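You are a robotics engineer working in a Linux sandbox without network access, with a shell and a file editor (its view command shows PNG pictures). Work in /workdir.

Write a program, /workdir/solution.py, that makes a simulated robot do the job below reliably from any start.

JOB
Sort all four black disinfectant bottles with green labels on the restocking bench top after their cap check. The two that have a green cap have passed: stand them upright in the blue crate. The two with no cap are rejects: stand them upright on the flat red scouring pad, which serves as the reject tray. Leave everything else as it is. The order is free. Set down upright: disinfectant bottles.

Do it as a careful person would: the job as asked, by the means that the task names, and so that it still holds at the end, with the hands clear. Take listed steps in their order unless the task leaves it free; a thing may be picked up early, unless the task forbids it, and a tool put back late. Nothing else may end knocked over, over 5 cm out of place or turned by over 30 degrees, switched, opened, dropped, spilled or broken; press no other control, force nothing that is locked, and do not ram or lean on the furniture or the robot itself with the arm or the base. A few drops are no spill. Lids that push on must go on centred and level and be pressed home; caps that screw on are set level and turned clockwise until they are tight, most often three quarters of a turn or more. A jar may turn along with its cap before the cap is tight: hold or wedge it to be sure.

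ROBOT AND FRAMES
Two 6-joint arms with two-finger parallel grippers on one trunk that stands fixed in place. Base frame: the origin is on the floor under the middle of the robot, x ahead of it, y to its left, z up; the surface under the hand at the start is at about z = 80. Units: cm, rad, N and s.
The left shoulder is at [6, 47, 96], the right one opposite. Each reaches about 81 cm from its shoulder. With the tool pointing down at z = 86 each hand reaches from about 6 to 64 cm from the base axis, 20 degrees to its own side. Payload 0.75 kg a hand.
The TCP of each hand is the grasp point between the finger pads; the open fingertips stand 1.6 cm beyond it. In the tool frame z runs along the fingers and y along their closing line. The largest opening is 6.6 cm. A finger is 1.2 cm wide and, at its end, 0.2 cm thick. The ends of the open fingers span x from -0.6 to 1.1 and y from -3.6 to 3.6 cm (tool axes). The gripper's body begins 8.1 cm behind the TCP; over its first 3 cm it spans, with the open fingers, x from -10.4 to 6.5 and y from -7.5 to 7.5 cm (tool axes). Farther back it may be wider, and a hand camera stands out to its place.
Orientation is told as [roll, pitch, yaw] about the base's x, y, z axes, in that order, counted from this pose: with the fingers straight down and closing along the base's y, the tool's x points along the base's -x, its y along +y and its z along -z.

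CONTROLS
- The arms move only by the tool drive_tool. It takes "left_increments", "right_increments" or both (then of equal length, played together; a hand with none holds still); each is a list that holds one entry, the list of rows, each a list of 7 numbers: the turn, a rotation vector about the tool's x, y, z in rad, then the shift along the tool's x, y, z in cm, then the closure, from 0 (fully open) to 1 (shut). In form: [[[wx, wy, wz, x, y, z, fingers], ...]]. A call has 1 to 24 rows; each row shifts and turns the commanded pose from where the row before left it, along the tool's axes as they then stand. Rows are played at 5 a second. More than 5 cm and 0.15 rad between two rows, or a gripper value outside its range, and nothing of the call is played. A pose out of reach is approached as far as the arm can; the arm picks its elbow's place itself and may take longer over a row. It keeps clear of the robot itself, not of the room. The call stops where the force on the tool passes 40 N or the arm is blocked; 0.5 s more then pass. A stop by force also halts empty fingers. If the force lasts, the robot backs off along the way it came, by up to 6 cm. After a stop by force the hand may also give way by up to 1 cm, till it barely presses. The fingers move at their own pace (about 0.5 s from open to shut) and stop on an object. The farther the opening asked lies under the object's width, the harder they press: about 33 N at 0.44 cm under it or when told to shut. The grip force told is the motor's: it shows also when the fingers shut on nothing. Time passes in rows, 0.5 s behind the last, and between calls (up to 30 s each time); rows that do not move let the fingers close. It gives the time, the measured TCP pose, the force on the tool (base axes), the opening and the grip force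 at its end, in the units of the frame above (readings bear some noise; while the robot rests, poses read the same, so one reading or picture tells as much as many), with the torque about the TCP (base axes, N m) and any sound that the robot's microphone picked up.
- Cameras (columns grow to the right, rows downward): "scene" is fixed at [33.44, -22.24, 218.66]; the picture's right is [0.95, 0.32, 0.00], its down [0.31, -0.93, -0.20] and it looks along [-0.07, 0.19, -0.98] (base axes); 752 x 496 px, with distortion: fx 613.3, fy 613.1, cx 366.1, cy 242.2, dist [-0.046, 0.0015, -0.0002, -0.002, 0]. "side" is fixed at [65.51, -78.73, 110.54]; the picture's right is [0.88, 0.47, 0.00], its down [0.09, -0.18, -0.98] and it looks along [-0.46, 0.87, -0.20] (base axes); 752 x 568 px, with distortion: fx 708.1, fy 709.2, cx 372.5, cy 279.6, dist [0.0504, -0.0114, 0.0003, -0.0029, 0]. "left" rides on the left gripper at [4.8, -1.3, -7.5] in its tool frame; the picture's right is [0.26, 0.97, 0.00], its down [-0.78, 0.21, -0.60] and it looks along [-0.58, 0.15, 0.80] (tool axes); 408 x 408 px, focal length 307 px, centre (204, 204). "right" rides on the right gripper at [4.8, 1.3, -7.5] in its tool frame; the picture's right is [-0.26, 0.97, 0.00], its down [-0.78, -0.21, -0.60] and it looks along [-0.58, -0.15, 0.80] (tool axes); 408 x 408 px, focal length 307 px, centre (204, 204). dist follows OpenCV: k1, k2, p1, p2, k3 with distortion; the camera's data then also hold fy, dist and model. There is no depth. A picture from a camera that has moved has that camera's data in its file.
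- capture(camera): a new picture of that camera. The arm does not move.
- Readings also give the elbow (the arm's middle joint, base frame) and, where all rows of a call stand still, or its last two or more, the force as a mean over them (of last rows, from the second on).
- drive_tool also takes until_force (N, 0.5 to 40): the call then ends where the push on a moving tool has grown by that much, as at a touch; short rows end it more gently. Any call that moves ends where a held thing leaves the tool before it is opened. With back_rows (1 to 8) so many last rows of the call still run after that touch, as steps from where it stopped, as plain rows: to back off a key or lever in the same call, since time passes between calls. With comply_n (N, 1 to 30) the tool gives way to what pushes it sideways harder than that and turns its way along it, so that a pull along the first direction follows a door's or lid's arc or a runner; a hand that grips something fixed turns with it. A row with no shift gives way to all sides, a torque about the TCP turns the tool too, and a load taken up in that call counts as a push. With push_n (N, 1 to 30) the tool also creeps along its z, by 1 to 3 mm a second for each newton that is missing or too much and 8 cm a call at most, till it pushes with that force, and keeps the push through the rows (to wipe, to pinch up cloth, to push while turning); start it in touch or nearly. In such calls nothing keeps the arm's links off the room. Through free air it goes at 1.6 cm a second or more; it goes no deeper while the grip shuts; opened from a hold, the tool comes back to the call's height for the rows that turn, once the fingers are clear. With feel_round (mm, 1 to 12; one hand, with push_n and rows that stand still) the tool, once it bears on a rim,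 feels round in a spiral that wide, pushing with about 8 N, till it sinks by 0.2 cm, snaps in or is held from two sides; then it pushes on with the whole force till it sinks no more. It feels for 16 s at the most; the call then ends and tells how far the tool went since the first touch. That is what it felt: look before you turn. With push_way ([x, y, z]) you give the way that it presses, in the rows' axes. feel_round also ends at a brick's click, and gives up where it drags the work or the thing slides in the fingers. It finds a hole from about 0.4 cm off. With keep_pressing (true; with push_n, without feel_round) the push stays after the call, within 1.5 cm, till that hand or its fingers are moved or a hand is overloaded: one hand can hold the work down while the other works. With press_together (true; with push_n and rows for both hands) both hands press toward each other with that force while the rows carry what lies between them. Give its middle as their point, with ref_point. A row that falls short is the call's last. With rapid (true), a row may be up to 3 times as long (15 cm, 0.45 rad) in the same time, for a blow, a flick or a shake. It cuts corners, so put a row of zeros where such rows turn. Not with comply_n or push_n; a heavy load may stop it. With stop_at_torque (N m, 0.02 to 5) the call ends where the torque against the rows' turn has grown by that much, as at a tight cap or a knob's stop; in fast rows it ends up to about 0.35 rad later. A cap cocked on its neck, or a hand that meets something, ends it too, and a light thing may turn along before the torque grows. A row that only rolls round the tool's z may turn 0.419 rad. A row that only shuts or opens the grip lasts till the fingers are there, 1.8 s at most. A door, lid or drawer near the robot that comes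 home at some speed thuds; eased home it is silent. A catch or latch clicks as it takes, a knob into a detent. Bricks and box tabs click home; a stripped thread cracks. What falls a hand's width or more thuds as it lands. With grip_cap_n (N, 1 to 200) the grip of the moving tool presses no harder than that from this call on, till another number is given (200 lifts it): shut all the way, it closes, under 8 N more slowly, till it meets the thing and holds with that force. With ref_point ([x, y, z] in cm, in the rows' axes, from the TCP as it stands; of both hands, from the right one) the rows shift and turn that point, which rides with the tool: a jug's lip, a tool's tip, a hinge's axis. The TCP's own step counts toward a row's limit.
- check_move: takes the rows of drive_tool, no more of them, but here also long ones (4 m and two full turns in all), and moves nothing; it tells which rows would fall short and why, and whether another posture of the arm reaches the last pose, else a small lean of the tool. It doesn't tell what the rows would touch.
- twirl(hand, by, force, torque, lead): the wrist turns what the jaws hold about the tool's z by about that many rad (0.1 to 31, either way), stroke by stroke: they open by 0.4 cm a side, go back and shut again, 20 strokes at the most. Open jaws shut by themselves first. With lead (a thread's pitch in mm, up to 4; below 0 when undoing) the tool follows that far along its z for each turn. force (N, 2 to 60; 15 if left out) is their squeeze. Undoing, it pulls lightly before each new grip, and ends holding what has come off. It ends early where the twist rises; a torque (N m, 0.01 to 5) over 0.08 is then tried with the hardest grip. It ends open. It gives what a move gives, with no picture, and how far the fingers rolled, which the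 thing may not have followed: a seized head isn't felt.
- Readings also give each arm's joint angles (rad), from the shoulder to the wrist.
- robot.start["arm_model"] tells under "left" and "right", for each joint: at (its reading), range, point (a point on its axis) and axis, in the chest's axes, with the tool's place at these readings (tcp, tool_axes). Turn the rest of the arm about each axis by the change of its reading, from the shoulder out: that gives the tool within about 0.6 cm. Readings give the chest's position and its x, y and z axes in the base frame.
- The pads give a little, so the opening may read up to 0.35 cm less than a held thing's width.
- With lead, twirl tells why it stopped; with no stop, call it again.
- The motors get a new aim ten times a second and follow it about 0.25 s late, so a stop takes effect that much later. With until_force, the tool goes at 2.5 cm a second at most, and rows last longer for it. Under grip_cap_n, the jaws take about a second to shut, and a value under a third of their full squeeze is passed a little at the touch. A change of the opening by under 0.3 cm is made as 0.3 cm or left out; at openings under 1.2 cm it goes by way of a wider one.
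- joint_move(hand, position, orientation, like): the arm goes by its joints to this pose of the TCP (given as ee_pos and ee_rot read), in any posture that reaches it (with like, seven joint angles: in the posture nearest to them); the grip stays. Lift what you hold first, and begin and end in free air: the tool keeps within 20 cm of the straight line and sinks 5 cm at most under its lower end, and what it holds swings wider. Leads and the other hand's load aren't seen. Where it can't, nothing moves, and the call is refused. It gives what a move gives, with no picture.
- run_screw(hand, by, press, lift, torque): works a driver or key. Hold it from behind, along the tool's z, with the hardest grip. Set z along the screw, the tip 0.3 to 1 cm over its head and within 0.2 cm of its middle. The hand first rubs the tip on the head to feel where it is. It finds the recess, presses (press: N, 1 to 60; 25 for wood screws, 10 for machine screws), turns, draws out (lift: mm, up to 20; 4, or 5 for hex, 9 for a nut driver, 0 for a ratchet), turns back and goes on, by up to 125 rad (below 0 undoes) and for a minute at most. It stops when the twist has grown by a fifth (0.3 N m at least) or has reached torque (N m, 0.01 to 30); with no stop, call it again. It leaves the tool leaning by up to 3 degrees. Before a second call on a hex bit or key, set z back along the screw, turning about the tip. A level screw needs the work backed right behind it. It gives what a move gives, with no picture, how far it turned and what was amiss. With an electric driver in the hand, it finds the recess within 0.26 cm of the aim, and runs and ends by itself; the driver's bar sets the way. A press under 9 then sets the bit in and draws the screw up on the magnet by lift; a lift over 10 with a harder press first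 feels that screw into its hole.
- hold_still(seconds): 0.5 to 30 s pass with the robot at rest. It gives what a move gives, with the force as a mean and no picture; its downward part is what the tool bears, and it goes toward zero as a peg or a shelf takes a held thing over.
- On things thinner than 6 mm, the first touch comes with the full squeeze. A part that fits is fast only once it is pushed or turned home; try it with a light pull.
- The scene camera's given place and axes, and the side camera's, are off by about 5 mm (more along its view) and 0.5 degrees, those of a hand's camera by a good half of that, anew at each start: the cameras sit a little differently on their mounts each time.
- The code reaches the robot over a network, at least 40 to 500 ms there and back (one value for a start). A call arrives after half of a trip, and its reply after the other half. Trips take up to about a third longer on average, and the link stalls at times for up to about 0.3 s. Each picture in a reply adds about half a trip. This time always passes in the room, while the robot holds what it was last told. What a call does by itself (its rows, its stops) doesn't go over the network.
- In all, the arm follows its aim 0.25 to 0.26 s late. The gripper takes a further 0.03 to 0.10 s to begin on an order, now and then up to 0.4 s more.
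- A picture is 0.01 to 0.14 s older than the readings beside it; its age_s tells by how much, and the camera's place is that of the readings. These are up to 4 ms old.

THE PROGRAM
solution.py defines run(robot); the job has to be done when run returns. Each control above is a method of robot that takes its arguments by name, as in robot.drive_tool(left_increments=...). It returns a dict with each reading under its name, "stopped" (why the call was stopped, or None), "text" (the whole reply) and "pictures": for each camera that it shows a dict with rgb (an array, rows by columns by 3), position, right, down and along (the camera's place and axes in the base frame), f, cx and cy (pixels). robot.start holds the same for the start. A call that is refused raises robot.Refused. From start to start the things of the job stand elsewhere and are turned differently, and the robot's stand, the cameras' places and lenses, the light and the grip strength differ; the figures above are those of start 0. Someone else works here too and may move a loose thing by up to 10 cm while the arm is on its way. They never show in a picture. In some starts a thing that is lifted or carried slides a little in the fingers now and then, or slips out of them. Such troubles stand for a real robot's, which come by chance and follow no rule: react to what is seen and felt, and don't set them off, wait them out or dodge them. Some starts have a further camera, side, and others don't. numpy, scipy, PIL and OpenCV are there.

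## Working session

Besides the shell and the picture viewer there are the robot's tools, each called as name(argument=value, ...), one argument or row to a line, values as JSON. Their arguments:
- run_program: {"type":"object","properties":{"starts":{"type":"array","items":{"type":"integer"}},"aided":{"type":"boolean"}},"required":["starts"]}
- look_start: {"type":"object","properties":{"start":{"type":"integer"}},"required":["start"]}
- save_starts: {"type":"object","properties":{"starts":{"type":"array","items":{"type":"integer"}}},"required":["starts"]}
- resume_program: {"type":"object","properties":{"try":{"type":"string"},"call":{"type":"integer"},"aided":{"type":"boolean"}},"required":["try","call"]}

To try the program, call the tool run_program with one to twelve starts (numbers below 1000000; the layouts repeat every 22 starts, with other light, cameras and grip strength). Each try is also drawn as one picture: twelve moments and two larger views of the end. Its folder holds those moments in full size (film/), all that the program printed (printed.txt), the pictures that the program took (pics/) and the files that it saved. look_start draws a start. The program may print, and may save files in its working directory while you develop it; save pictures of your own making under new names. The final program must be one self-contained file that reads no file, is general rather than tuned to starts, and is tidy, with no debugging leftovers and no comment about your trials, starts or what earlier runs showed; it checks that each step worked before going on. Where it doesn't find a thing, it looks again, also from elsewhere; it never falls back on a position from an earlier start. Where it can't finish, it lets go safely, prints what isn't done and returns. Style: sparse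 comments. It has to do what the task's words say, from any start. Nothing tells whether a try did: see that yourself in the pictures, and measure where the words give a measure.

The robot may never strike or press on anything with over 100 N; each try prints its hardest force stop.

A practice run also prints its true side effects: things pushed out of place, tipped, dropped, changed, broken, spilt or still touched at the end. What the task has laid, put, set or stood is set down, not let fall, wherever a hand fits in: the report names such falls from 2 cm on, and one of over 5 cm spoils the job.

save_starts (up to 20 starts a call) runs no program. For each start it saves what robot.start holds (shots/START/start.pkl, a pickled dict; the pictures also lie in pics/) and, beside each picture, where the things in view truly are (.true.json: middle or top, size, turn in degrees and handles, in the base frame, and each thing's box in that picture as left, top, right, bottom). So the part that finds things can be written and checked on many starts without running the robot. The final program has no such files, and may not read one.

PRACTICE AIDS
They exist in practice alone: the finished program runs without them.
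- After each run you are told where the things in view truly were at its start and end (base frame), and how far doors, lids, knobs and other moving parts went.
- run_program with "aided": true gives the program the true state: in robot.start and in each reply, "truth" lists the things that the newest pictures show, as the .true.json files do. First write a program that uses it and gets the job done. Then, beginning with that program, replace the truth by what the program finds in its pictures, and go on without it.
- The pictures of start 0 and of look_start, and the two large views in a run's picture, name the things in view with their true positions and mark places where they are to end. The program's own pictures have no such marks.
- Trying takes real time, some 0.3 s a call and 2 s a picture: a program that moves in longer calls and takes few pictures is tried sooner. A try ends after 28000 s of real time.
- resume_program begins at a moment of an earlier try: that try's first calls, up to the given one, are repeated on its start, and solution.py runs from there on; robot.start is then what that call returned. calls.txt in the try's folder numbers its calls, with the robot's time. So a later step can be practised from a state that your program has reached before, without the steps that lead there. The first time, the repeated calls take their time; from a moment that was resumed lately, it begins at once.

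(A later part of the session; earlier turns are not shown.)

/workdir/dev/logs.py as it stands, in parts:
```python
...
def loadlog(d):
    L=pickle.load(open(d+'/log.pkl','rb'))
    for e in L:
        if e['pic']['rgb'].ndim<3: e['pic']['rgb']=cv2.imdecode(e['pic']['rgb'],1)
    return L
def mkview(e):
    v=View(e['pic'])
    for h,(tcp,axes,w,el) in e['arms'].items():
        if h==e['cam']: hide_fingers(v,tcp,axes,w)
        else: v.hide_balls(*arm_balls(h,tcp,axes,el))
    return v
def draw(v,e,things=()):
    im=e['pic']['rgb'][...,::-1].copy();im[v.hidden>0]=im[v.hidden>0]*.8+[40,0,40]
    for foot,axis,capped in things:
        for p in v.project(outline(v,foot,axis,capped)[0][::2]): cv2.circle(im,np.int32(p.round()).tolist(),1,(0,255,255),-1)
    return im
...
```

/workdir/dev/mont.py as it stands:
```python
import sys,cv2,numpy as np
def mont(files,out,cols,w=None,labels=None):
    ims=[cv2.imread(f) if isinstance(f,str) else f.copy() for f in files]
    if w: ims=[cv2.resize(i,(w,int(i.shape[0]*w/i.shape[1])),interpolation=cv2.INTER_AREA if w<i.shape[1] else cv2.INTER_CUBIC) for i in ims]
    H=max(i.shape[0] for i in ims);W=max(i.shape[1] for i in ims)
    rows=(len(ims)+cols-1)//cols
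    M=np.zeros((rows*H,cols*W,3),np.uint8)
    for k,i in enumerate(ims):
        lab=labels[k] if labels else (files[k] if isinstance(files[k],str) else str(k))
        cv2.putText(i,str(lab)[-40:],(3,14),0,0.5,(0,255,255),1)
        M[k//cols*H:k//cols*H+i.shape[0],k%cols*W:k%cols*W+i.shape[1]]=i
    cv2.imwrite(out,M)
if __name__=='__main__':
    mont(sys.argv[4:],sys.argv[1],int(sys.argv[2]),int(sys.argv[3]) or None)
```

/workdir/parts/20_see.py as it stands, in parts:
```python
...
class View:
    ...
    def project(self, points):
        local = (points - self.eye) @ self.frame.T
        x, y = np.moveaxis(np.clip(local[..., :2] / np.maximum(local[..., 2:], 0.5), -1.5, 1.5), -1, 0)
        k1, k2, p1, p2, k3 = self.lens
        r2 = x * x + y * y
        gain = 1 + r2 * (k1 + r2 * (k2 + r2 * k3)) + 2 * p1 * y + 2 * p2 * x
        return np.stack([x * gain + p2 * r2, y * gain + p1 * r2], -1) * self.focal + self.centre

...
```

```bash
cd /workdir && cat parts/30_plan.py parts/40_move.py
```

```text
# Planning. A pose is [x, y, z, swing, lean]: the tool leans out from straight down,
# in a direction that is swung from the one pointing away from the shoulder.

SHOULDER = {"left": np.array([6.0, 47.0, 96.0]), "right": np.array([6.0, -47.0, 96.0])}
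UPPER_ARM, FOREARM, WRIST_TO_TCP = 30.6, 30.0, 20.0
TOOL_DOWN = np.diag([-1.0, 1.0, -1.0])
STAND_EDGE, STAND_TOP = 19.0, 84.0
SAG, LIFT, TRAVEL_Z = 1.5, 4.5, 107.0
# Balls (x, y, z, radius in the tool frame) that cover the open gripper.
HAND_BALLS = np.array(
    [[x, side * y, z, r] for side in (-1, 1) for x, y, z, r in
     [(0.2, 3.4, 0.8, 0.8), (0, 4.0, -2.4, 1.5), (0, 4.5, -6.0, 2.4), (0, 5.2, -10.0, 3.1), (0, 1.8, -10.0, 3.1)]]
    + [[5.0, 0, -8.8, 2.2], [-8.0, 0, -13.0, 4.0], [0, 0, -15.0, 3.6], [0, 0, -20.0, 4.0]])


def tool_axes(hand, pose):
    away = pose[..., :2] - SHOULDER[hand][:2]
    heading = np.arctan2(away[..., 1], away[..., 0]) + pose[..., 3]
    ch, sh, cl, sl = np.cos(heading), np.sin(heading), np.cos(pose[..., 4]), np.sin(pose[..., 4])
    columns = [(-cl * ch, -cl * sh, -sl), (-sh, ch, 0 * ch), (sl * ch, sl * sh, -cl)]
    return np.stack([np.stack(c, -1) for c in columns], -1)


def posture(hand, pose):
    """Whether the arm reaches the poses well inside its joint ranges, its elbow, and how far it stretches."""
    along = tool_axes(hand, pose)[..., 2]
    wrist = pose[..., :3] - WRIST_TO_TCP * along
    span = wrist - SHOULDER[hand]
    out = unit(span * [1, 1, 0])
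    bend = np.arccos(np.clip((norm(span) ** 2 - UPPER_ARM ** 2 - FOREARM ** 2) / (2 * UPPER_ARM * FOREARM), -1, 1))
    upper = np.arccos(unit(span)[..., 2]) - np.arctan2(FOREARM * np.sin(bend), UPPER_ARM + FOREARM * np.cos(bend))
    elbow = SHOULDER[hand] + UPPER_ARM * (np.sin(upper)[..., None] * out + np.cos(upper)[..., None] * UP)
    fore, side = unit(wrist - elbow), np.cross(UP, out)
    pitch = np.arccos(np.clip((fore * along).sum(-1), -1, 1))
    roll = np.arctan2((side * along).sum(-1), (np.cross(side, fore) * along).sum(-1))
    steady = (np.abs(pose[..., 3]) < 1e-3) | ((pitch > 0.2) & (np.abs(roll) < 2.0))
    reached = ((norm(span) < 58) & (norm(span[..., :2]) > 9) & (bend < 2.55) & (upper > -0.9)
               & (pitch < 2.1) & steady)
    return reached, elbow, norm(span)


def arm_balls(hand, tcp, axes, elbow):
    wrist = tcp - WRIST_TO_TCP * axes[..., 2]
    share = np.linspace(0.15, 1, 6)[:, None]
    links = [a[..., None, :] + share * (elbow - a)[..., None, :] for a in (wrist, SHOULDER[hand])]
    on_hand = tcp[..., None, :] + np.einsum("...ij,kj->...ki", axes, HAND_BALLS[:, :3])
    return np.concatenate([on_hand] + links, -2), np.r_[HAND_BALLS[:, 3], np.full(2 * len(share), 3.8)]


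def gap(world, points, radius=0.0):
    """Distance from the things on the bench to level discs at these points."""
    def apart(level, top):
        return np.hypot(np.maximum(level - radius, 0), np.maximum(points[..., 2] - top, 0))

    wall = np.maximum(outside(world.crate, CRATE_HALF, points), -outside(world.crate, CRATE_INNER, points))
    gaps = [apart(wall, CRATE_RIM), apart(points[..., 0] - STAND_EDGE, STAND_TOP)]
    for bottle in world.bottles:
        level = norm(points[..., :2] - bottle.foot[:2])
        gaps += [apart(level - BODY_R, bottle.foot[2] + 14.5), apart(level - 1.8, bottle.foot[2] + 19.0)]
    return np.min(gaps, 0)


def room(hand, pose, world, loaded=False):
    """Clearance of the arm, and of the bottle that it holds; below zero where out of reach."""
    reached, elbow, _ = posture(hand, pose)
    centres, radii = arm_balls(hand, pose[..., :3], tool_axes(hand, pose), elbow)
    free = (gap(world, centres) - radii).min(-1)
    if loaded:
        free = np.minimum(free, gap(world, pose[..., :3] - (GRIP_HEIGHT + SAG) * UP, BODY_R))
    return np.where(reached, free, -1.0)


def shifted(pose, by):
    moved = np.array(pose, float)
    moved[..., :3] += by
    return moved


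def grip_poses(foot):
    angles = product(np.radians([0, -20, 20, -40, 40]), np.radians(np.arange(15, 81, 5)))
    return np.array([np.r_[foot + GRIP_HEIGHT * UP, swing, lean] for swing, lean in angles])


def way_out(hand, pose):
    """From a bottle's neck back along the fingers and up to travelling height."""
    axes = tool_axes(hand, pose)
    back = (0.25 * axes[..., 0] - axes[..., 2]) * [1, 1, 0]
    return [pose, shifted(pose, 4.0 * back + 3.8 * UP), shifted(pose, 8.5 * back + 8.0 * UP)]


def densify(path, step=1.0):
    legs = [np.linspace(a, b, int(norm((b - a)[:3]) / step) + 2)[1:] for a, b in zip(path[:-1], path[1:])]
    return np.vstack([path[0]] + legs)


def beyond_known(world, places, points):
    """Signed distance from the part of the bench that lies between the job's things and these places."""
    corners = [p[:2] for p in (*places, world.pad, world.crate, *(b.foot for b in world.bottles))]
    hull = cv2.convexHull(np.float32(corners))
    return np.array([-cv2.pointPolygonTest(hull, xy, True) for xy in points[:, :2].tolist()])


def carry_path(hand, start, goal, world):
    """The way for a held bottle, round or over the other things, or None."""
    def toll(poses):
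        stray = beyond_known(world, [start, goal], poses)
        free = np.full(len(poses), -1.0)
        free[stray < 9] = room(hand, poses[stray < 9], world, loaded=True)
        price = 1 + 1.5 * np.maximum(4 - free, 0) ** 2 + 0.5 * np.maximum(stray - 2, 0) + 0.2 * (poses[:, 2] - low)
        at_end = np.minimum(norm(poses - start), norm(poses - goal)) < 2
        return np.where((free > 0.7) | at_end, price, np.inf)

    def cost(path):
        poses = densify(path)
        return (toll(poses[1:]) * np.maximum(norm(np.diff(poses[:, :3], axis=0)), 1e-6)).sum()

    low = min(start[2], goal[2])
    grid = np.stack(np.meshgrid(np.arange(22, 82, 2.0), np.arange(-56, 57, 2.0), low + np.arange(0, 21, 4.0),
                                start[3], start[4], indexing="ij"), -1)[:, :, :, 0, 0]
    nodes = grid.reshape(-1, 5)
    price = toll(nodes)
    index = np.pad(np.where(np.isfinite(price), np.arange(len(nodes)), -1).reshape(grid.shape[:3]), 1,
                   constant_values=-1)
    pairs = np.hstack([np.stack([index.ravel(), np.roll(index, step, (0, 1, 2)).ravel()])
                       for step in product((-1, 0, 1), repeat=3) if step > (0, 0, 0)])
    a, b = pairs[:, (pairs >= 0).all(0)]
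    graph = coo_matrix((norm(nodes[a] - nodes[b]) * (price[a] + price[b]) / 2, (a, b)), shape=(len(nodes),) * 2)
    first, last = (np.argmin(norm(nodes - end) + 0.05 * price) for end in (start, goal))
    length, before = dijkstra(graph, directed=False, indices=last, return_predecessors=True)
    if not np.isfinite(length[first]):
        return None
    chain = [first]
    while chain[-1] != last:
        chain.append(before[chain[-1]])
    rough = [start] + list(nodes[chain]) + [goal]
    legs = [cost(rough[i:i + 2]) for i in range(len(rough) - 1)]
    path, i = [start], 0
    while i < len(legs):
        i = next(j for j in range(len(legs), i, -1)
                 if j == i + 1 or cost([rough[i], rough[j]]) < 1.02 * sum(legs[i:j]))
        path.append(rough[i])
    return path if np.isfinite(cost(path)) else None


def in_place(bottle, world, slack):
    if bottle.capped:
        return outside(world.crate, CRATE_INNER, bottle.foot) < -1
    return outside(world.pad, PAD_HALF, bottle.foot) < slack - BODY_R


def free_spots(capped, hand, world):
    """Places for a bottle's foot in the crate or on the pad, the best first."""
    if capped:
        spots = [np.r_[to_base(world.crate, local), CRATE_FLOOR]
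                 for local in product((-9.0, -5.5, 5.5, 9.0), (-4.5, 0.0, 4.5))]
        spots = [s for s in spots if gap(world, s, BODY_R) > 2.5]
        return sorted(spots, key=lambda s: 0.1 * norm(s - SHOULDER[hand]) - min(gap(world, s, BODY_R), 6))
    spots, outward = [], np.linspace(0, 0.6, 7)
    for corner in product((-1, 1), repeat=2):
        line = np.c_[to_base(world.pad, np.c_[3.7 + outward, 0.9 + 1.3 * outward] * corner), np.full(7, PAD_TOP)]
        spots += list(line[gap(world, line, BODY_R) > 1.3 - outward][:1])
    return sorted(spots, key=lambda s: -0.05 * norm(s - SHOULDER[hand]) - min(gap(world, s, BODY_R), 3))


def bench_spots(world, origin):
    """Free places on the bench for a bottle that came from origin."""
    spots = np.array([origin] + [(x, y, BENCH_Z) for x in range(30, 55, 4) for y in range(-28, 29, 4)])
    free = ((gap(world, spots, BODY_R) > 3.5) & (outside(world.pad, PAD_HALF, spots) > 5)
            & (outside(world.crate, CRATE_HALF, spots) > 0) & (beyond_known(world, [origin], spots) < 0))
    free[0] = gap(world, origin, BODY_R) > 0.3
    spots[:, 2] = floor_height(world, spots)
    return list(spots[free])


@dataclass(eq=False)
class Move:
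    hand: str
    bottle: Bottle
    pick: np.ndarray
    put: np.ndarray
    cost: float


def grip_room(hand, poses, world):
    marks = np.array([shifted(poses, LIFT * UP)] + way_out(hand, poses))
    return room(hand, np.concatenate([marks, (marks[1:] + marks[:-1]) / 2]), world).min(0)


def options(hand, bottle, spots, world):
    """Grips with which this hand can both take the bottle and stand it on one of the spots."""
    rest = world.without(bottle)
    picks = grip_poses(bottle.foot)
    at_pick = grip_room(hand, picks, rest)
    usable = at_pick > 1
    for rank, spot in enumerate(spots if usable.any() else []):
        puts = grip_poses(spot)[usable]
        free = np.minimum(at_pick[usable], grip_room(hand, puts, rest))
        stretch = posture(hand, shifted([picks[usable], puts], LIFT * UP))[2].max(0)
        costs = (puts[:, 4] + 0.6 * np.abs(puts[:, 3]) + 0.05 * rank + 0.4 * np.maximum(2.5 - free, 0)
                 + 0.12 * np.maximum(stretch - 56.5, 0))
        for i in np.flatnonzero(free > 1):
            yield Move(hand, bottle, picks[usable][i], puts[i], costs[i])


def sorting_moves(world, bottles):
    return (move for b in bottles for hand in SHOULDER
            for move in options(hand, b, free_spots(b.capped, hand, world.without(b)), world))


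def outcome(move, world):
    placed = Bottle(move.put[:3] - GRIP_HEIGHT * UP, move.bottle.capped)
    return replace(world, bottles=world.without(move.bottle).bottles + [placed])


def can_carry(move, world):
    ends = (shifted(pose, LIFT * UP) for pose in (move.pick, move.put))
    return carry_path(move.hand, *ends, world.without(move.bottle)) is not None


def next_move(world, waiting):
    """The move that is easiest together with the one that it leaves for the other bottle of its kind."""
    for capped in (False, True):
        kind = [b for b in waiting if b.capped == capped]
        ranked, tried = [], {}
        for move in sorted(sorting_moves(world, kind), key=lambda m: m.cost):
            key = (move.bottle, *move.put[:2].round(1))
            if key not in tried:
                others = [b for b in kind if b is not move.bottle]
                tried[key] = min((m.cost for m in sorting_moves(outcome(move, world), others)), default=9 * len(others))
            ranked.append((move.cost ** 2 + tried[key] ** 2, move))
        for _, move in sorted(ranked, key=lambda r: r[0])[:25]:
            if can_carry(move, world):
                return move
    return None


def relay_move(world, waiting):
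    """A move to a place on the bench from which a bottle can then be sorted."""
    for bottle in waiting:
        spots = bench_spots(world.without(bottle), bottle.foot)
        moves = [min(options(hand, bottle, [spot], world), key=lambda m: m.cost, default=None)
                 for hand in SHOULDER for spot in spots]
        ranked = []
        for move in filter(None, moves):
            after = outcome(move, world)
            ranked += [(max(move.cost, m.cost), move) for m in sorting_moves(after, after.bottles[-1:])]
        for move in list(dict.fromkeys(move for _, move in sorted(ranked, key=lambda r: r[0])))[:10]:
            if can_carry(move, world):
                return move
    return None


def unsorted(world, slack):
    waiting = [b for b in world.bottles if not in_place(b, world, slack)]
    placed = replace(world, bottles=[b for b in world.bottles if b not in waiting])
    if placed.lacks(False) and not free_spots(False, "right", placed):
        waiting += [b for b in placed.bottles if not b.capped]
    return waiting


# Motion

HOMES = np.array([[25, 47, 112, 0, 0.2], [17, 36, 108, 0, 0.1], [17, 57, 110, 0, 0.1], [13, 31, 110, 0, 0.1]])
VANTAGES = np.array([[24, 28, 118, 0, 0.1], [20, 14, 118, 0, 0.1], [27, 37, 118, 0, 0.1]])


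class Interrupted(Exception):
    """A step did not go as planned; the bench has to be looked at afresh."""


class Arm:
    def __init__(self, robot, hand):
        self.robot, self.hand, self.closure = robot, hand, 0.0
        mirror = [1, np.sign(SHOULDER[hand][1]), 1, 1, 1]
        self.homes, self.vantages = HOMES * mirror, VANTAGES * mirror
        self.read(robot.start)
        self.trust_readings()

    def read(self, reply):
        self.tcp = np.array(reply[self.hand + "_ee_pos"])
        self.axes = Rotation.from_euler("xyz", reply[self.hand + "_ee_rot"]).as_matrix() @ TOOL_DOWN
        self.width = reply[self.hand + "_width"]
        self.force = np.array(reply[self.hand + "_force"])
        self.elbow = np.array(reply[self.hand + "_elbow"])
        self.joints = reply[self.hand + "_joint angles"]

    def trust_readings(self):
        """Take the measured pose for the commanded one, which a stop leaves unknown."""
        away = self.tcp - SHOULDER[self.hand]
        swing = np.arctan2(-self.axes[0, 1], self.axes[1, 1]) - np.arctan2(away[1], away[0])
        self.pose = np.r_[self.tcp, (swing + np.pi) % (2 * np.pi) - np.pi, np.arctan2(-self.axes[2, 0], -self.axes[2, 2])]
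        self.command = self.tcp, self.axes
        self.exact = False

    def drive(self, poses):
        rows = []
        for pose in poses:
            place, axes = self.command
            self.pose, self.command = pose, (pose[:3], tool_axes(self.hand, pose))
            turn = Rotation.from_matrix(axes.T @ self.command[1]).as_rotvec()
            rows.append(np.r_[turn, axes.T @ (pose[:3] - place), self.closure].tolist())
        try:
            reply = self.robot.drive_tool(**{self.hand + "_increments": [rows]})
            self.read(reply)
            trouble = reply["stopped"] or next((key for key in reply if "out of reach" in key), None)
        except self.robot.Refused as refusal:
            trouble = f"refused: {refusal}"
        if trouble:
            self.trust_readings()
            raise Interrupted(trouble)

    def follow(self, path, step=3.0):
        """Move through the poses, starting and ending each call gently."""
        path = np.array([self.pose] + list(path))
        heading = tool_axes(self.hand, path)[..., 1]
        change = np.diff(path, axis=0)
        turn = norm(np.diff(heading, axis=0)) + np.abs(change[:, 4])
        done = np.r_[0, np.cumsum(np.maximum(norm(change[:, :3]), 36 * turn) + 1e-6)] / step
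        marks = np.linspace(0, done[-1], int(done[-1] / 18) + 2)
        for begin, end in zip(marks[:-1], marks[1:]):
            count = int(min(end - begin + 5, 3 * (end - begin) + 1))
            pace = np.minimum(np.minimum(np.arange(count) + 1, count - np.arange(count)), 4)
            at = begin + (end - begin) * np.cumsum(pace) / pace.sum()
            self.drive(np.stack([np.interp(at, done, column) for column in path.T], -1))

    def nudge(self, by, step=1.5):
        self.follow([shifted(self.pose, by)], step)

    def settle(self, place, within=0.2):
        """Make up for the joints' give until the reading is at the place."""
        for gain in (0.85, 1.0, 1.0, 1.0):
            if norm(place - self.tcp) > within:
                self.nudge(gain * (place - self.tcp), 1.2)

    def fingers(self, closure):
        self.closure = closure
        self.drive([self.pose] * 2)

    def holds(self):
        return self.closure == 1 and self.width > 1.5

    def touch_down(self, place):
        """Lower the load until it bears, which should be with the TCP at this place. Gives the height above it."""
        for _ in range(3):
            if norm((place - self.tcp)[:2]) > 0.25:
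                self.nudge((place - self.tcp) * [1, 1, 0])
        self.nudge(min(place[2] + 3 - self.tcp[2], -0.8) * UP)
        heights, free = [self.tcp[2]], self.force[2]
        while len(heights) < 30 and self.tcp[2] > place[2] - 2.5:
            above = self.tcp[2] - place[2]
            self.nudge((place - self.tcp) * [0.6, 0.6, 0] * (above > 1) - 0.4 * UP)
            heights.append(self.tcp[2])
            if heights[-2] - heights[-1] > 0.3:
                free = self.force[2]
            stalled = len(heights) > 3 and heights[-3] - heights[-1] < 0.2
            if stalled and self.force[2] - free > (0 if above < 0.7 else 5 if above < 1.8 else 14):
                break
        return self.tcp[2] - place[2]

    def park(self):
        if self.exact and norm(self.pose - self.home) < 1e-6:
            return
        self.follow([shifted(self.pose, max(TRAVEL_Z - self.pose[2], 0) * UP), self.home])
        if not self.exact:
            angles = Rotation.from_matrix(self.command[1] @ TOOL_DOWN).as_euler("xyz")
            with suppress(self.robot.Refused):
                self.read(self.robot.joint_move(hand=self.hand, position=self.home[:3].tolist(),
                                                orientation=angles.tolist(), like=self.joints))
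            self.exact = True

    def withdraw(self):
        """Back away from whatever is between the fingers and go home."""
        if self.holds():
            self.fingers(0.0)
        if self.pose[2] < TRAVEL_Z - 3:
            self.follow(way_out(self.hand, self.pose)[1:], 1.5)
        self.closure = 0.0
        self.park()
```

```bash
cd /workdir && cat parts/50_job.py; cat dev/log.py; cat dev/build.sh
```

```text
# The job

class Lookout:
    """Keeps track of the bench as the scene camera sees it, and of where the hands find the same places."""

    def __init__(self, robot, arms):
        self.robot, self.arms = robot, arms
        self.seen = World([], NOWHERE, NOWHERE)
        self.places, self.offsets = np.zeros((2, 0, 2))
        self.doubts, self.checked = [], []
        self.sighted = None
        self.mountings = {arm.hand: [] for arm in arms}
        for arm in arms:
            self.calibrate(arm, View(robot.start["pictures"][arm.hand]))

    def offset(self, place):
        def alike(a, b):
            return np.exp(-norm(a - b) / 150)

        mutual = alike(self.places[:, None], self.places) + 0.06 * np.eye(len(self.places))
        return np.r_[alike(self.places, place[:2]) @ np.linalg.solve(mutual, self.offsets), 0]

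    def tie(self, seen, felt):
        self.places = np.vstack([self.places, seen[:2]])
        self.offsets = np.vstack([self.offsets, (felt - seen)[:2]])

    def as_seen(self, bottle):
        return Bottle(bottle.foot - self.offset(bottle.foot), bottle.capped)

    def counterpart(self, bottle):
        foot = self.as_seen(bottle).foot
        close = [b for b in self.seen.bottles if norm((b.foot - foot)[:2]) < 4]
        return min(close, key=lambda b: norm(b.foot - foot), default=None)

    def world(self):
        pad, crate = (frame + self.offset(frame) for frame in (self.seen.pad, self.seen.crate))
        return World([Bottle(b.foot + self.offset(b.foot), b.capped) for b in self.seen.bottles], pad, crate)

    def calibrate(self, arm, view):
        if arm.width > 6.4:
            self.mountings[arm.hand].append(mounting_error(view, arm.tcp, arm.axes))
        view.eye += arm.axes @ np.median(self.mountings[arm.hand] or [np.zeros(3)], axis=0)

    def view(self, camera):
        view = View(self.robot.capture(camera=camera)["pictures"][camera])
        for arm in self.arms:
            if arm.hand == camera:
                self.calibrate(arm, view)
                hide_fingers(view, arm.tcp, arm.axes, arm.width)
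            else:
                view.hide_balls(*arm_balls(arm.hand, arm.tcp, arm.axes, arm.elbow))
        return view

    def outlooks(self):
        yield self.view("scene")
        if "side" in self.robot.start["pictures"]:
            yield self.view("side")
        for index, arm in product(range(len(VANTAGES)), self.arms):
            arm.follow([arm.vantages[index]])
            views = self.view("scene"), self.view(arm.hand)
            arm.park()
            yield from views

    def step_aside(self):
        """Send the arms to where they hide least from the scene camera; tells whether one had to move."""
        view, moved = View(self.robot.start["pictures"]["scene"]), False
        points = np.vstack([pad_box(self.seen.pad), box(self.seen.pad, PAD_HALF, PAD_TOP + GRIP_HEIGHT, -2)]
                           + [rings(BODY[1:3], b.foot, count=3) for b in self.seen.bottles])

        def hidden(hand, pose):
            view.hidden[:] = 0
            view.hide_balls(*arm_balls(hand, pose[:3], tool_axes(hand, pose), posture(hand, pose)[1]))
            return np.sum(~view.shows(view.project(points)))

        for arm in self.arms:
            best = min([arm.home, *arm.homes], key=lambda pose: hidden(arm.hand, pose))
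            moved |= best is not arm.home
            arm.home = best
            arm.park()
        return moved

    def missing(self):
        wanted = {"the pad": self.seen.pad is NOWHERE, "the crate": self.seen.crate is NOWHERE,
                  "a capped bottle": self.seen.lacks(True) > 0, "an open bottle": self.seen.lacks(False) > 0}
        return [name for name, lacking in wanted.items() if lacking]

    def survey(self):
        """Find everything afresh, with the arms out of the way."""
        hints = self.seen.bottles + ([self.as_seen(self.sighted)] if self.sighted else [])
        self.seen = World([], NOWHERE, NOWHERE)
        for view in self.outlooks():
            self.seen = spot_missing(view, self.seen, hints, self.doubts)
            if self.sighted and self.counterpart(self.sighted):
                self.tie(self.counterpart(self.sighted).foot, self.sighted.foot)
            self.sighted = None
            if not self.missing():
                break
        return self.world()

    def glance(self, at_hand):
        """Notice what has been moved, apart from the bottle at the hand."""
        view = self.view("scene")
        cover_bottle(view, view.hidden, self.as_seen(at_hand), 15)
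        self.seen = spot_changes(view, self.seen)
        return self.world()


class Transfer:
    """One bottle's way from where it stands to where it is to stand."""

    def __init__(self, lookout, arm, move):
        self.lookout, self.arm, self.move = lookout, arm, move
        self.capped, self.origin = move.bottle.capped, move.bottle.foot
        # The neck's place in the tool frame: mid-pad, with the fingertips just above the shoulder.
        self.seat = self.good_seat = np.array([-0.35, 0.0, 0.6 * np.cos(move.pick[4])])
        self.height_error = 0.0
        self.axis = self.plumb = UP

    def sight(self, neck, reach, enough=0.42):
        view = self.lookout.view(self.arm.hand)
        neck, axis, support = sight_bottle(view, neck, self.capped, reach)
        if support < enough or (cap_share(view, neck - GRIP_HEIGHT * UP) > 0.4) != self.capped:
            raise Interrupted("the hand camera does not show the bottle where it should be")
        self.axis = axis
        return neck

    def bottle_at(self, neck):
        return Bottle(neck - GRIP_HEIGHT * UP, self.capped)

    def approach(self):
        """Bring the open fingers round the neck, guided by the hand camera."""
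        arm, lookout = self.arm, self.lookout
        grip, near, far = way_out(arm.hand, self.move.pick)
        seen = lookout.counterpart(self.move.bottle)
        lookout.seen = lookout.seen.without(seen)
        arm.follow([far])
        try:
            neck = self.sight(grip[:3], 3.5)
        except Interrupted:
            lookout.doubts.append(seen.foot)
            raise
        if grip_room(arm.hand, grip, lookout.glance(self.bottle_at(neck))) < 0.5:
            raise Interrupted("something has come into the hand's way")
        arm.settle(neck + (near - grip)[:3], 0.6)
        neck = self.sight(neck, 2.0)
        self.plumb = self.axis
        if norm((neck - grip[:3])[:2]) > 1.5 and distance(seen.foot, lookout.checked) > 1:
            lookout.checked.append(seen.foot)
            lookout.sighted = self.bottle_at(neck)
            raise Interrupted("the two cameras disagree on the bottle's place")
        for _ in range(4):
            arm.settle(neck - arm.axes @ self.seat)
            neck = self.sight(neck, 1.5)
            if np.all(np.abs((neck - self.neck()) @ arm.axes) < [0.25, 0.4, 0.3]):
                break
        lookout.tie(seen.foot, neck)
        self.height_error = neck[2] - grip[2]
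        self.origin = np.r_[neck[:2], self.origin[2]]

    def neck(self):
        return self.arm.tcp + self.arm.axes @ self.seat

    def check_grip(self):
        if not self.arm.holds():
            raise Interrupted("the bottle is not in the fingers")
        with suppress(Interrupted):
            self.seat = (self.sight(self.neck(), 2.0, 0.3) - self.arm.tcp) @ self.arm.axes

    def sits_well(self):
        return norm(self.seat - self.good_seat) < 1.0

    def goals(self, world):
        planned = self.move.put[:3] - GRIP_HEIGHT * UP
        on_bench = planned[2] < BENCH_Z + 0.5
        spots = bench_spots(world, self.origin) if on_bench else free_spots(self.capped, self.arm.hand, world)
        return sorted(spots, key=lambda spot: norm(spot - planned))

    def refuges(self, world):
        return sorted(bench_spots(world, self.origin), key=lambda spot: norm(spot - self.arm.tcp))[:12]

    def route(self, spots, world):
        """The way to the first of the spots that the present grip allows."""
        hand, angles = self.arm.hand, self.move.pick[3:]
        start = np.r_[self.neck() - self.height_error * UP, angles]
        start[2] = max(start[2], floor_height(world, start) + GRIP_HEIGHT + LIFT)
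        for spot in spots:
            put = np.r_[spot + GRIP_HEIGHT * UP, angles]
            path = grip_room(hand, put, world) > 0.5 and carry_path(hand, start, shifted(put, LIFT * UP), world)
            if path:
                return path
        raise Interrupted("no free place can be reached with this grip")

    def carry_to(self, pose, step):
        """Bring the bottle's neck to the pose, allowing for the arm's sag and the bottle's seat in the fingers."""
        self.arm.follow([shifted(pose, self.arm.tcp - self.neck() + (self.height_error + SAG) * UP)], step)
        self.check_grip()
        low = pose[2] + self.height_error - self.neck()[2]
        if low > SAG and self.sits_well():
            self.arm.nudge((low - 0.5 * SAG) * UP)

    def lift(self):
        """Take the bottle up; tells whether it sits well in the fingers."""
        world = self.lookout.world()
        above = self.route(self.goals(world), world)[0]
        self.arm.fingers(1.0)
        if not 2.0 < self.arm.width < 4.2:
            self.arm.fingers(0.0)
            raise Interrupted("the fingers did not close on a neck")
        self.carry_to(above, 1.2)
        return self.sits_well()

    def stand(self, above):
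        """Set the bottle down under this pose and let go of it."""
        swung = np.clip(0.7 * GRIP_HEIGHT * (self.axis - self.plumb), -2.5, 2.5)
        neck = above[:3] + swung * [1, 1, 0] + (self.height_error - LIFT) * UP
        if self.arm.touch_down(neck + self.arm.tcp - self.neck()) > 1.8:
            self.check_grip()
            if self.neck()[2] - neck[2] > 1.8:
                raise Interrupted("the bottle met something on its way down")
        self.arm.fingers(0.0)
        self.lookout.sighted = self.bottle_at(self.sight(self.neck(), 2.0))

    def deliver(self, places):
        """Carry the bottle to one of the places, as they are on arrival, and stand it there."""
        for _ in range(4):
            world = self.lookout.glance(self.bottle_at(self.neck()))
            path = self.route(places(world), world)
            if norm((path[-1] - path[0])[:2]) < 1.2:
                return self.stand(path[-1])
            for pose in path[0 if path[0][2] + self.height_error - self.neck()[2] > 2 else 1:]:
                self.carry_to(pose, 2.0)
        raise Interrupted("the bottle's place keeps changing")

    def run(self):
        self.approach()
        tries = [self.goals] * 2 if self.lift() else []
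        for places in tries + [self.refuges] * 2:
            try:
                return self.deliver(places)
            except Interrupted as trouble:
                if not self.arm.holds():
                    raise
                print("Still holding the bottle:", trouble)
        raise Interrupted("the bottle could not be brought to a free place")

    def abandon(self):
        """Leave the bottle standing and the hand empty and at home, whatever has happened."""
        if self.arm.holds():
            with suppress(Interrupted):
                drop = self.neck()[2] - GRIP_HEIGHT - floor_height(self.lookout.world(), self.neck())
                self.arm.touch_down(self.arm.tcp - (drop - self.height_error) * UP)
        for _ in range(3):
            with suppress(Interrupted):
                return self.arm.withdraw()


def run(robot):
    arms = {hand: Arm(robot, hand) for hand in SHOULDER}
    lookout = Lookout(robot, list(arms.values()))
    slack, waiting, idle = 0.15, [], 0
    for rounds_left in range(24, -1, -1):
        try:
            for arm in arms.values():
                arm.park()
            world = lookout.survey()
            if lookout.step_aside():
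                world = lookout.survey()
        except Interrupted as trouble:
            print("Could not look over the bench:", trouble)
            continue
        waiting = unsorted(world, slack)
        if not waiting and not lookout.missing():
            print("Done: the capped bottles stand in the crate and the open ones on the pad.")
            return
        move = rounds_left and (next_move(world, waiting) or relay_move(world, waiting))
        if not move:
            idle += 1
            if idle == 2:
                break
            continue
        if outside(world.pad, PAD_HALF, move.bottle.foot) < -2:
            slack = min(slack + 0.2, 0.8)
        transfer = Transfer(lookout, arms[move.hand], move)
        try:
            transfer.run()
        except Interrupted as trouble:
            print("Looking again:", trouble)
        finally:
            transfer.abandon()
    for bottle in waiting:
        kind, place = ("capped", "in the crate") if bottle.capped else ("open", "on the pad")
        print(f"Not done: the {kind} bottle at {bottle.foot[:2].round(1)} is not {place}.")
    for name in lookout.missing():
        print(f"Not done: could not find {name}.")


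import pickle as _pk, time as _time
_LOG=[];_TXT=[]
np.set_printoptions(precision=2,suppress=True)
def _say(*a): _TXT.append(' '.join(str(x) for x in a))
def _w(w): return ' '.join(f"{'C' if b.capped else 'o'}{b.foot.round(1)}" for b in w.bottles)+f' pad{w.pad} crate{w.crate}'
def _wrap(cls,name,after):
    f=getattr(cls,name)
    def g(self,*a,**k):
        try: r=f(self,*a,**k)
        except Interrupted as e:
            _say('  !!',name,e);raise
        after(self,r,*a);return r
    setattr(cls,name,g)
_wrap(Lookout,'survey',lambda s,r:_say('survey',_w(s.seen),'local',[to_local(r.pad,b.foot) for b in r.bottles if b.foot[2]==PAD_TOP or abs(b.foot[2]-PAD_TOP)<.1]))
_wrap(Lookout,'glance',lambda s,r,*a:_say('  glance',_w(s.seen)))
_wrap(Lookout,'tie',lambda s,r,a,b:_say('  tie',a,(b-a)[:2]))
_wrap(Transfer,'sight',lambda s,r,*a:_say('  sight',len(_LOG)-1,r,'moved',r-a[0],'tool',(r-s.arm.tcp)@s.arm.axes,'axis',np.degrees(s.axis[:2]).round(1),'w',s.arm.width))
_wrap(Transfer,'__init__',lambda s,r,l,a,m:_say('move',m.hand,m.pick,m.put))
_wrap(Transfer,'carry_to',lambda s,r,p,st:_say('  carried',p[:3],'neck',s.neck(),'F',s.arm.force))
_wrap(Arm,'touch_down',lambda s,r,p:_say('  down',s.tcp-p,'F',s.force))
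_sb=sight_bottle
def sight_bottle(*a):
    r=_sb(*a)
    if r[2]<.5: _say('  weak',len(_LOG)-1,round(r[2],2))
    return r
_run=run
class _R:
    def __init__(s,r): s.r=r
    def __getattr__(s,k): return getattr(s.r,k)
    def capture(s,camera):
        r=s.r.capture(camera=camera);p=dict(r['pictures'][camera]);p['rgb']=cv2.imencode('.png',p['rgb'])[1]
        _LOG.append(dict(cam=camera,pic=p,truth=r.get('truth')));return r
_wrap(Lookout,'view',lambda s,r,c:_LOG[-1].update(arms={a.hand:(a.tcp,a.axes,a.width,a.elbow) for a in s.arms}))
def run(robot):
    try: _run(_R(robot))
    finally:
        open('trace.txt','w').write('\n'.join(_TXT)+'\n');_pk.dump(_LOG,open('log.pkl','wb'))
cd /workdir; cat parts/*.py > dev/final.py
if [ "$1" = final ]; then cp dev/final.py solution.py; else cat dev/final.py dev/log.py "$@" > solution.py; fi
python3 -c "import ast;ast.parse(open('solution.py').read())"; wc -l solution.py
```

```bash
cd /workdir && ls runs/009_start106; cat runs/009_start106/printed.txt; grep -E '^(survey|move|  !!|  down)' runs/009_start106/trace.txt | cut -c1-260; cat dev/summ.py; cat dev/logs.py
```

```text
calls.txt
film
film.png
log.pkl
pics
printed.txt
solution.py
trace.txt
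Still holding the bottle: stopped in row 3 (right hand): the force on the tool passed its limit at 40 N (the readings are from after the stop); the commanded pose is now the measured one
Looking again: stopped in row 10 (right hand): the held thing left the tool; the commanded pose is now the measured one
Looking again: stopped in row 10 (right hand): the held thing left the tool; the commanded pose is now the measured one
Looking again: stopped in row 7 (right hand): the held thing left the tool; the commanded pose is now the measured one
Looking again: stopped in row 4 (left hand): the held thing left the tool; the commanded pose is now the measured one
Not done: the open bottle at [ 64.6 -27.1] is not on the pad.
Not done: the open bottle at [ 72.2 -25.1] is not on the pad.
Not done: could not find a capped bottle.
survey C[ 34.9 -11.8  80. ] C[32.2  6.9 80. ] o[ 48.2 -17.2  80. ] o[ 39.5 -32.7  80. ] pad[ 68.35 -25.83   2.94] crate[63.88 25.63  0.33] local []
move right [ 48.17 -17.16  97.7    0.     0.96] [ 72.16 -25.7   98.6    0.     0.96]
  down [ 0.05 -0.02 -0.19] F [15.6  3.7  4.8]
survey C[ 34.9 -11.8  80. ] o[ 71.9 -26.4  80.9] C[32.2  6.9 80. ] o[ 39.3 -33.   80. ] pad[ 67.1  -24.83   0.24] crate[63.96 25.45  0.3 ] local [array([ 4.23, -2.67])]
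move right [ 72.91 -26.6   98.6    0.     0.96] [ 71.54 -23.26  98.6    0.     0.96]
  !! touch_down stopped in row 3 (right hand): the force on the tool passed its limit at 40 N (the readings are from after the stop); the commanded pose is now the measured one
  down [ 0.1  -0.03 -0.08] F [20.6  5.1 11.5]
survey C[ 34.9 -11.8  80. ] o[ 71.4 -26.8  80.9] C[32.2  6.9 80. ] o[ 39.1 -32.9  80. ] pad[ 68.43 -25.7    2.92] crate[63.95 25.45  3.44] local [array([-3.15,  0.43])]
move right [ 40.16 -33.21  97.7    0.     0.61] [ 65.32 -26.23  98.6    0.     0.61]
  !! carry_to stopped in row 10 (right hand): the held thing left the tool; the commanded pose is now the measured one
survey C[ 34.9 -11.8  80. ] o[ 71.4 -26.8  80.9] C[32.2  6.9 80. ] o[ 38.8 -33.5  80. ] pad[ 68.43 -25.6    2.94] crate[63.94 25.46  0.3 ] local [array([-3.15,  0.6 ])]
move right [ 39.95 -33.64  97.7    0.     0.61] [ 65.22 -26.32  98.6    0.     0.61]
  !! carry_to stopped in row 10 (right hand): the held thing left the tool; the commanded pose is now the measured one
survey C[ 34.9 -11.8  80. ] o[ 71.4 -26.8  80.9] C[32.2  6.9 80. ] o[ 38.4 -33.9  80. ] pad[ 67.13 -24.81   0.24] crate[63.95 25.46  0.3 ] local [array([ 3.67, -2.95])]
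move right [ 72.49 -26.98  98.6    0.     0.96] [ 71.61 -23.23  98.6    0.     0.96]
  down [ 0.07  0.15 -0.1 ] F [18.3  6.6  7.1]
survey C[ 34.9 -11.8  80. ] C[32.2  6.9 80. ] o[ 70.3 -22.7  80.9] o[ 38.4 -33.9  80. ] pad[ 68.44 -25.51  -0.19] crate[63.94 25.56  0.32] local [array([1.29, 2.96])]
move right [ 71.33 -23.11  98.6    0.     0.96] [ 72.98 -27.34  98.6    0.     0.96]
  down [ 0.27 -0.08 -0.19] F [15.8  5.4 10.2]
survey C[ 34.9 -11.8  80. ] o[ 72.  -27.3  80.9] C[32.2  6.9 80. ] o[ 38.4 -33.9  80. ] pad[ 67.31 -24.99   3.32] crate[63.95 25.45  3.44] local [array([-4.27,  2.98])]
move right [ 73.13 -27.49  98.6    0.     0.96] [ 71.88 -23.77  98.6    0.     0.96]
  down [ 0.39  0.07 -0.58] F [18.8  4.6 11.6]
survey C[ 34.9 -11.8  80. ] o[ 72.6 -27.7  80.9] C[32.2  6.9 80. ] o[ 38.4 -33.9  80. ] pad[ 66.67 -25.53   2.85] crate[63.95 25.46  0.3 ] local [array([-6.25,  0.25])]
move right [ 73.68 -27.85  98.6    0.     0.96] [ 71.56 -26.02  98.6    0.     0.96]
  down [ 0.31 -0.12 -0.25] F [17.7  5.  10.9]
survey C[ 34.9 -11.8  80. ] o[ 72.3 -27.   80.9] C[32.2  6.9 80. ] o[ 38.4 -33.9  80. ] pad[ 66.6  -25.38   2.84] crate[63.96 25.43  0.29] local [array([-5.84, -0.33])]
move right [ 73.36 -27.12  98.6    0.     0.96] [ 71.49 -25.94  98.6    0.     0.96]
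  down [0.04 0.07 0.23] F [12.5  4.1  4.5]
survey C[ 34.9 -11.8  80. ] o[ 72.3 -26.7  80.9] C[32.2  6.9 80. ] o[ 38.4 -33.9  80. ] pad[ 66.52 -25.31   2.84] crate[63.96 25.45  0.3 ] local [array([-5.85, -0.53])]
move right [ 73.35 -26.86  98.6    0.     0.96] [ 71.42 -25.86  98.6    0.     0.96]
  down [ 0.14  0.23 -0.73] F [21.2  6.6  9.4]
survey C[ 34.9 -11.8  80. ] o[ 72.5 -26.7  80.9] C[32.2  6.9 80. ] o[ 38.4 -33.9  80. ] pad[ 66.33 -25.33   2.82] crate[63.95 25.45  0.3 ] local [array([-6.25, -0.85])]
move right [ 73.62 -26.8   98.6    0.     1.05] [ 71.22 -25.95  98.6    0.     1.05]
  down [ 0.1   0.11 -0.54] F [11.3  3.2  7. ]
survey C[ 34.9 -11.8  80. ] o[ 73.2 -26.7  80.9] C[32.2  6.9 80. ] o[ 38.4 -33.9  80. ] pad[ 66.57 -25.07  -0.18] crate[63.94 25.46  0.3 ] local [array([ 6.83, -0.28])]
move right [ 74.33 -26.85  98.6    0.     1.05] [ 71.46 -25.14  98.6    0.     1.05]
  !! carry_to stopped in row 7 (right hand): the held thing left the tool; the commanded pose is now the measured one
survey C[ 34.9 -11.8  80. ] C[32.2  6.9 80. ] o[ 38.4 -33.9  80. ] o[ 73.7 -27.2  80.9] pad[ 66.87 -25.16  -0.18] crate[63.94 25.44  0.3 ] local [array([ 7.04, -0.58])]
move right [ 74.77 -27.32  98.6    0.     1.05] [ 71.76 -25.26  98.6    0.     1.05]
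  down [ 0.05 -0.04  0.08] F [4.9 1.7 6.1]
survey C[ 34.9 -11.8  80. ] C[32.2  6.9 80. ] o[ 71.1 -24.9  80.9] o[ 38.4 -33.9  80. ] pad[ 68.47 -26.01   2.89] crate[63.96 25.45  0.3 ] local [array([-2.23, -1.7 ])]
move right [ 39.56 -33.99  97.7    0.     0.61] [ 65.1  -26.72  98.6    0.     0.61]
  down [ 0.16  0.1  -0.16] F [18.9  6.2  8.4]
survey C[ 34.9 -11.8  80. ] o[ 71.1 -24.9  80.9] C[32.2  6.9 80. ] o[ 63.5 -26.9  80.9] pad[ 68.82 -25.57   2.18] crate[63.96 25.45  0.3 ] local [array([-0.75, -2.27]), array([1.98, 5.06])]
move left [33.23  6.64 97.7   0.    0.44] [59.56 23.52 98.9   0.    0.44]
  down [0.1  0.05 0.09] F [18.5 -9.6 11.6]
survey C[ 34.9 -11.8  80. ] o[ 71.1 -24.9  80.9] o[ 63.5 -26.9  80.9] C[58.6 23.8 81.2] pad[ 68.82 -25.51   2.17] crate[63.9  25.48  0.3 ] local [array([-0.75, -2.24]), array([1.87, 5.1 ])]
move left [ 35.93 -12.09  97.7    0.     0.79] [68.42 31.17 98.9   0.    0.79]
  !! carry_to stopped in row 4 (left hand): the held thing left the tool; the commanded pose is now the measured one
survey o[ 71.1 -24.9  80.9] o[ 63.5 -26.9  80.9] C[58.6 23.8 81.2] pad[ 68.86 -25.51   2.17] crate[63.93 25.45  3.43] local [array([-0.75, -2.21]), array([1.93, 5.09])]
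survey o[ 71.1 -24.9  80.9] o[ 63.5 -26.9  80.9] C[58.6 23.8 81.2] pad[ 68.86 -25.54   2.16] crate[63.93 25.45  3.44] local [array([-0.7 , -2.23]), array([1.89, 5.11])]
import sys,glob,re,numpy as np
np.set_printoptions(precision=1,suppress=True)
num=lambda s:np.array([float(x) for x in s.replace(',',' ').split()])
for d in sorted(glob.glob(sys.argv[1])):
    T=open(d+'/trace.txt').read().split('\n');o=[];last=None;pg=None
    for l in T:
        if l.startswith('move'): o.append('| '+l[5]+str(round(np.degrees(num(re.findall(r'\[([^]]*)\]',l)[0])[4]))));first=True
        if l.startswith('  sight'):
            last=num(re.search(r'tool \[([^]]*)\]',l).group(1))[[0,2]],float(l.split()[-1])
        if l.startswith('  carried') and first: o.append(f'{last[0][0]:.1f},{last[0][1]:.1f} w{last[1]:.1f}');first=False;s0=last[0]
        if l.startswith('  down'):
            if np.abs(last[0]-s0).max()>.4: o.append(f'SLID{last[0]}')
            o.append('d%.1f'%num(re.findall(r'\[([^]]*)\]',l)[0])[2])
        if l.startswith('  !!'): o.append('!'+re.sub(r'stopped in row \d+ \(\w+ hand\):','',l[5:])[:36])
        if l.startswith('  weak'): o.append('wk'+l.split()[-1])
        if l.startswith('  glance') and len(re.findall(r'[oC]\[',l))>3: o.append('EXTRA')
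        if l.startswith('survey'): loc=l.split('local')[1].replace('array','')
    print(d[14:],*o,re.sub(r'[ ()]','',loc))
import sys,time,pickle,glob;sys.path.insert(0,'dev')
from mont import mont
exec(''.join(open(f).read() for f in sorted(glob.glob('parts/*.py'))))
np.set_printoptions(precision=2,suppress=True)
def loadlog(d):
    L=pickle.load(open(d+'/log.pkl','rb'))
    for e in L:
        if e['pic']['rgb'].ndim<3: e['pic']['rgb']=cv2.imdecode(e['pic']['rgb'],1)
    return L
def mkview(e):
    v=View(e['pic'])
    for h,(tcp,axes,w,el) in e['arms'].items():
        if h==e['cam']: hide_fingers(v,tcp,axes,w)
        else: v.hide_balls(*arm_balls(h,tcp,axes,el))
    return v
def draw(v,e,things=()):
    im=e['pic']['rgb'][...,::-1].copy();im[v.hidden>0]=im[v.hidden>0]*.8+[40,0,40]
    for foot,axis,capped in things:
        for p in v.project(outline(v,foot,axis,capped)[0][::2]): cv2.circle(im,np.int32(p.round()).tolist(),1,(0,255,255),-1)
    return im
if __name__=='__main__':
    L=loadlog(sys.argv[1]);I=[int(i) for i in sys.argv[2:]]
    mont([draw(mkview(L[i]),L[i]) for i in I],'dev/m1.png',min(4,len(I)),450,I)
```

```bash
cd /workdir && cat > dev/t1.py <<'E'
import sys;sys.path.insert(0,'dev')
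from logs import *
L=loadlog('runs/009_start106')
S=[i for i,e in enumerate(L) if e['cam']=='scene']
print(S,len(L))
ims=[]
for i in [S[0],S[4],S[10],S[20],S[30],S[-20],S[-10],S[-1]]:
    v=mkview(L[i]);c=v.project(np.array([69,-25.7,85.])).astype(int)
    im=draw(v,L[i]);im=im[max(c[1]-60,0):c[1]+60,c[0]-70:c[0]+70]
    ims.append(cv2.resize(im,None,fx=3,fy=3,interpolation=cv2.INTER_CUBIC))
mont(ims,'dev/m1.png',4,420,list(range(8)))
cv2.imwrite('dev/m2.png',draw(mkview(L[S[-1]]),L[S[-1]]))
E
python3 dev/t1.py; tail -30 runs/009_start106/trace.txt | cut -c1-220
```

```text
[0, 2, 6, 8, 10, 12, 16, 18, 20, 21, 23, 25, 28, 30, 33, 35, 41, 43, 45, 47, 52, 54, 56, 58, 62, 64, 66, 70, 72, 74, 76, 80, 82, 84, 91, 93, 95, 99, 101, 103, 108, 110, 114, 116, 118, 120, 124, 126, 128, 130, 134, 138, 140, 142, 146, 148, 150, 152, 154, 156, 158, 160, 162, 164, 166, 168, 170, 172] 174
move left [33.23  6.64 97.7   0.    0.44] [59.56 23.52 98.9   0.    0.44]
  sight 129 [33.01  6.58 97.35] moved [-0.21 -0.06 -0.35] tool [-2.41 -0.33  9.35] axis [-1.3 -1.9] w 6.6
  glance C[ 34.9 -11.8  80. ] o[ 71.1 -24.9  80.9] o[ 63.5 -26.9  80.9] pad[ 68.82 -25.57   2.18] crate[63.96 25.45  0.3 ]
  sight 131 [32.97  6.68 97.8 ] moved [-0.04  0.09  0.44] tool [-0.85  0.05  4.1 ] axis [-0.3 -1.6] w 6.6
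  sight 132 [33.07  6.57 97.64] moved [ 0.1  -0.11 -0.16] tool [-0.3   0.16  0.82] axis [-1.4 -1.3] w 6.6
  tie [32.24  6.93 80.  ] [ 0.83 -0.36]
  sight 133 [ 32.78   6.83 100.75] moved [-0.07  0.1  -0.05] tool [-0.22 -0.    0.55] axis [-1.4 -2. ] w 3.45
  carried [ 32.9    6.54 102.2 ] neck [ 32.78   6.83 100.75] F [ -1.4   3.3 -13. ]
  glance C[ 34.9 -11.8  80. ] o[ 71.1 -24.9  80.9] o[ 63.5 -26.9  80.9] pad[ 68.82 -25.57   2.18] crate[63.96 25.45  0.3 ]
  sight 135 [ 43.96  15.99 114.36] moved [ 0.04  0.02 -0.1 ] tool [-0.2   0.04  0.65] axis [-0.8 -2.3] w 3.45
  carried [ 44.   16.  114.2] neck [ 43.96  15.99 114.36] F [-17.6  13.6 -18.3]
  sight 136 [ 54.01  23.9  114.37] moved [-0.04 -0.01  0.08] tool [-0.2   0.01  0.56] axis [ 0.4 -1.3] w 3.43
  carried [ 54.   24.  114.2] neck [ 54.01  23.9  114.37] F [-25.2  11.5 -21.6]
  sight 137 [ 59.37  23.37 103.84] moved [ 0.05 -0.07 -0.05] tool [-0.24 -0.03  0.63] axis [-1.  -1.9] w 3.43
  carried [ 59.48  23.49 103.4 ] neck [ 59.37  23.37 103.84] F [-0.7 -0.1  1.6]
  glance C[ 34.9 -11.8  80. ] o[ 71.1 -24.9  80.9] o[ 63.5 -26.9  80.9] pad[ 68.82 -25.57   2.18] crate[63.96 25.45  0.3 ]
  down [0.1  0.05 0.09] F [18.5 -9.6 11.6]
  sight 139 [59.15 23.61 98.8 ] moved [-0.2   0.11  0.01] tool [-0.04 -0.01  0.53] axis [-1.4 -1.5] w 6.6
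  tie [58.64 23.79 81.2 ] [ 0.51 -0.18]
survey C[ 34.9 -11.8  80. ] o[ 71.1 -24.9  80.9] o[ 63.5 -26.9  80.9] C[58.6 23.8 81.2] pad[ 68.82 -25.51   2.17] crate[63.9  25.48  0.3 ] local [array([-0.75, -2.24]), array([1.87, 5.1 ])]
move left [ 35.93 -12.09  97.7    0.     0.79] [68.42 31.17 98.9   0.    0.79]
  sight 141 [ 35.79 -11.74  97.7 ] moved [-0.14  0.35 -0.  ] tool [-0.61 -0.17 10.29] axis [-1.3 -1.4] w 6.6
  glance o[ 71.1 -24.9  80.9] o[ 63.5 -26.9  80.9] C[58.6 23.8 81.2] pad[ 68.82 -25.51   2.17] crate[63.9  25.48  0.3 ]
  sight 143 [ 35.88 -11.86  97.77] moved [ 0.09 -0.11  0.07] tool [0.13 0.11 5.32] axis [-1.6 -1.7] w 6.6
  sight 144 [ 35.87 -12.    97.72] moved [-0.01 -0.14 -0.05] tool [-0.48  0.06  0.54] axis [-2.9 -1. ] w 6.6
  tie [ 34.88 -11.81  80.  ] [ 0.98 -0.19]
  sight 145 [ 35.85 -11.59  99.76] moved [ 0.14  0.11 -0.  ] tool [-0.32  0.17  0.4 ] axis [-1.5 -1.6] w 3.46
  !! carry_to stopped in row 4 (left hand): the held thing left the tool; the commanded pose is now the measured one
survey o[ 71.1 -24.9  80.9] o[ 63.5 -26.9  80.9] C[58.6 23.8 81.2] pad[ 68.86 -25.51   2.17] crate[63.93 25.45  3.43] local [array([-0.75, -2.21]), array([1.93, 5.09])]
survey o[ 71.1 -24.9  80.9] o[ 63.5 -26.9  80.9] C[58.6 23.8 81.2] pad[ 68.86 -25.54   2.16] crate[63.93 25.45  3.44] local [array([-0.7 , -2.23]), array([1.89, 5.11])]
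```

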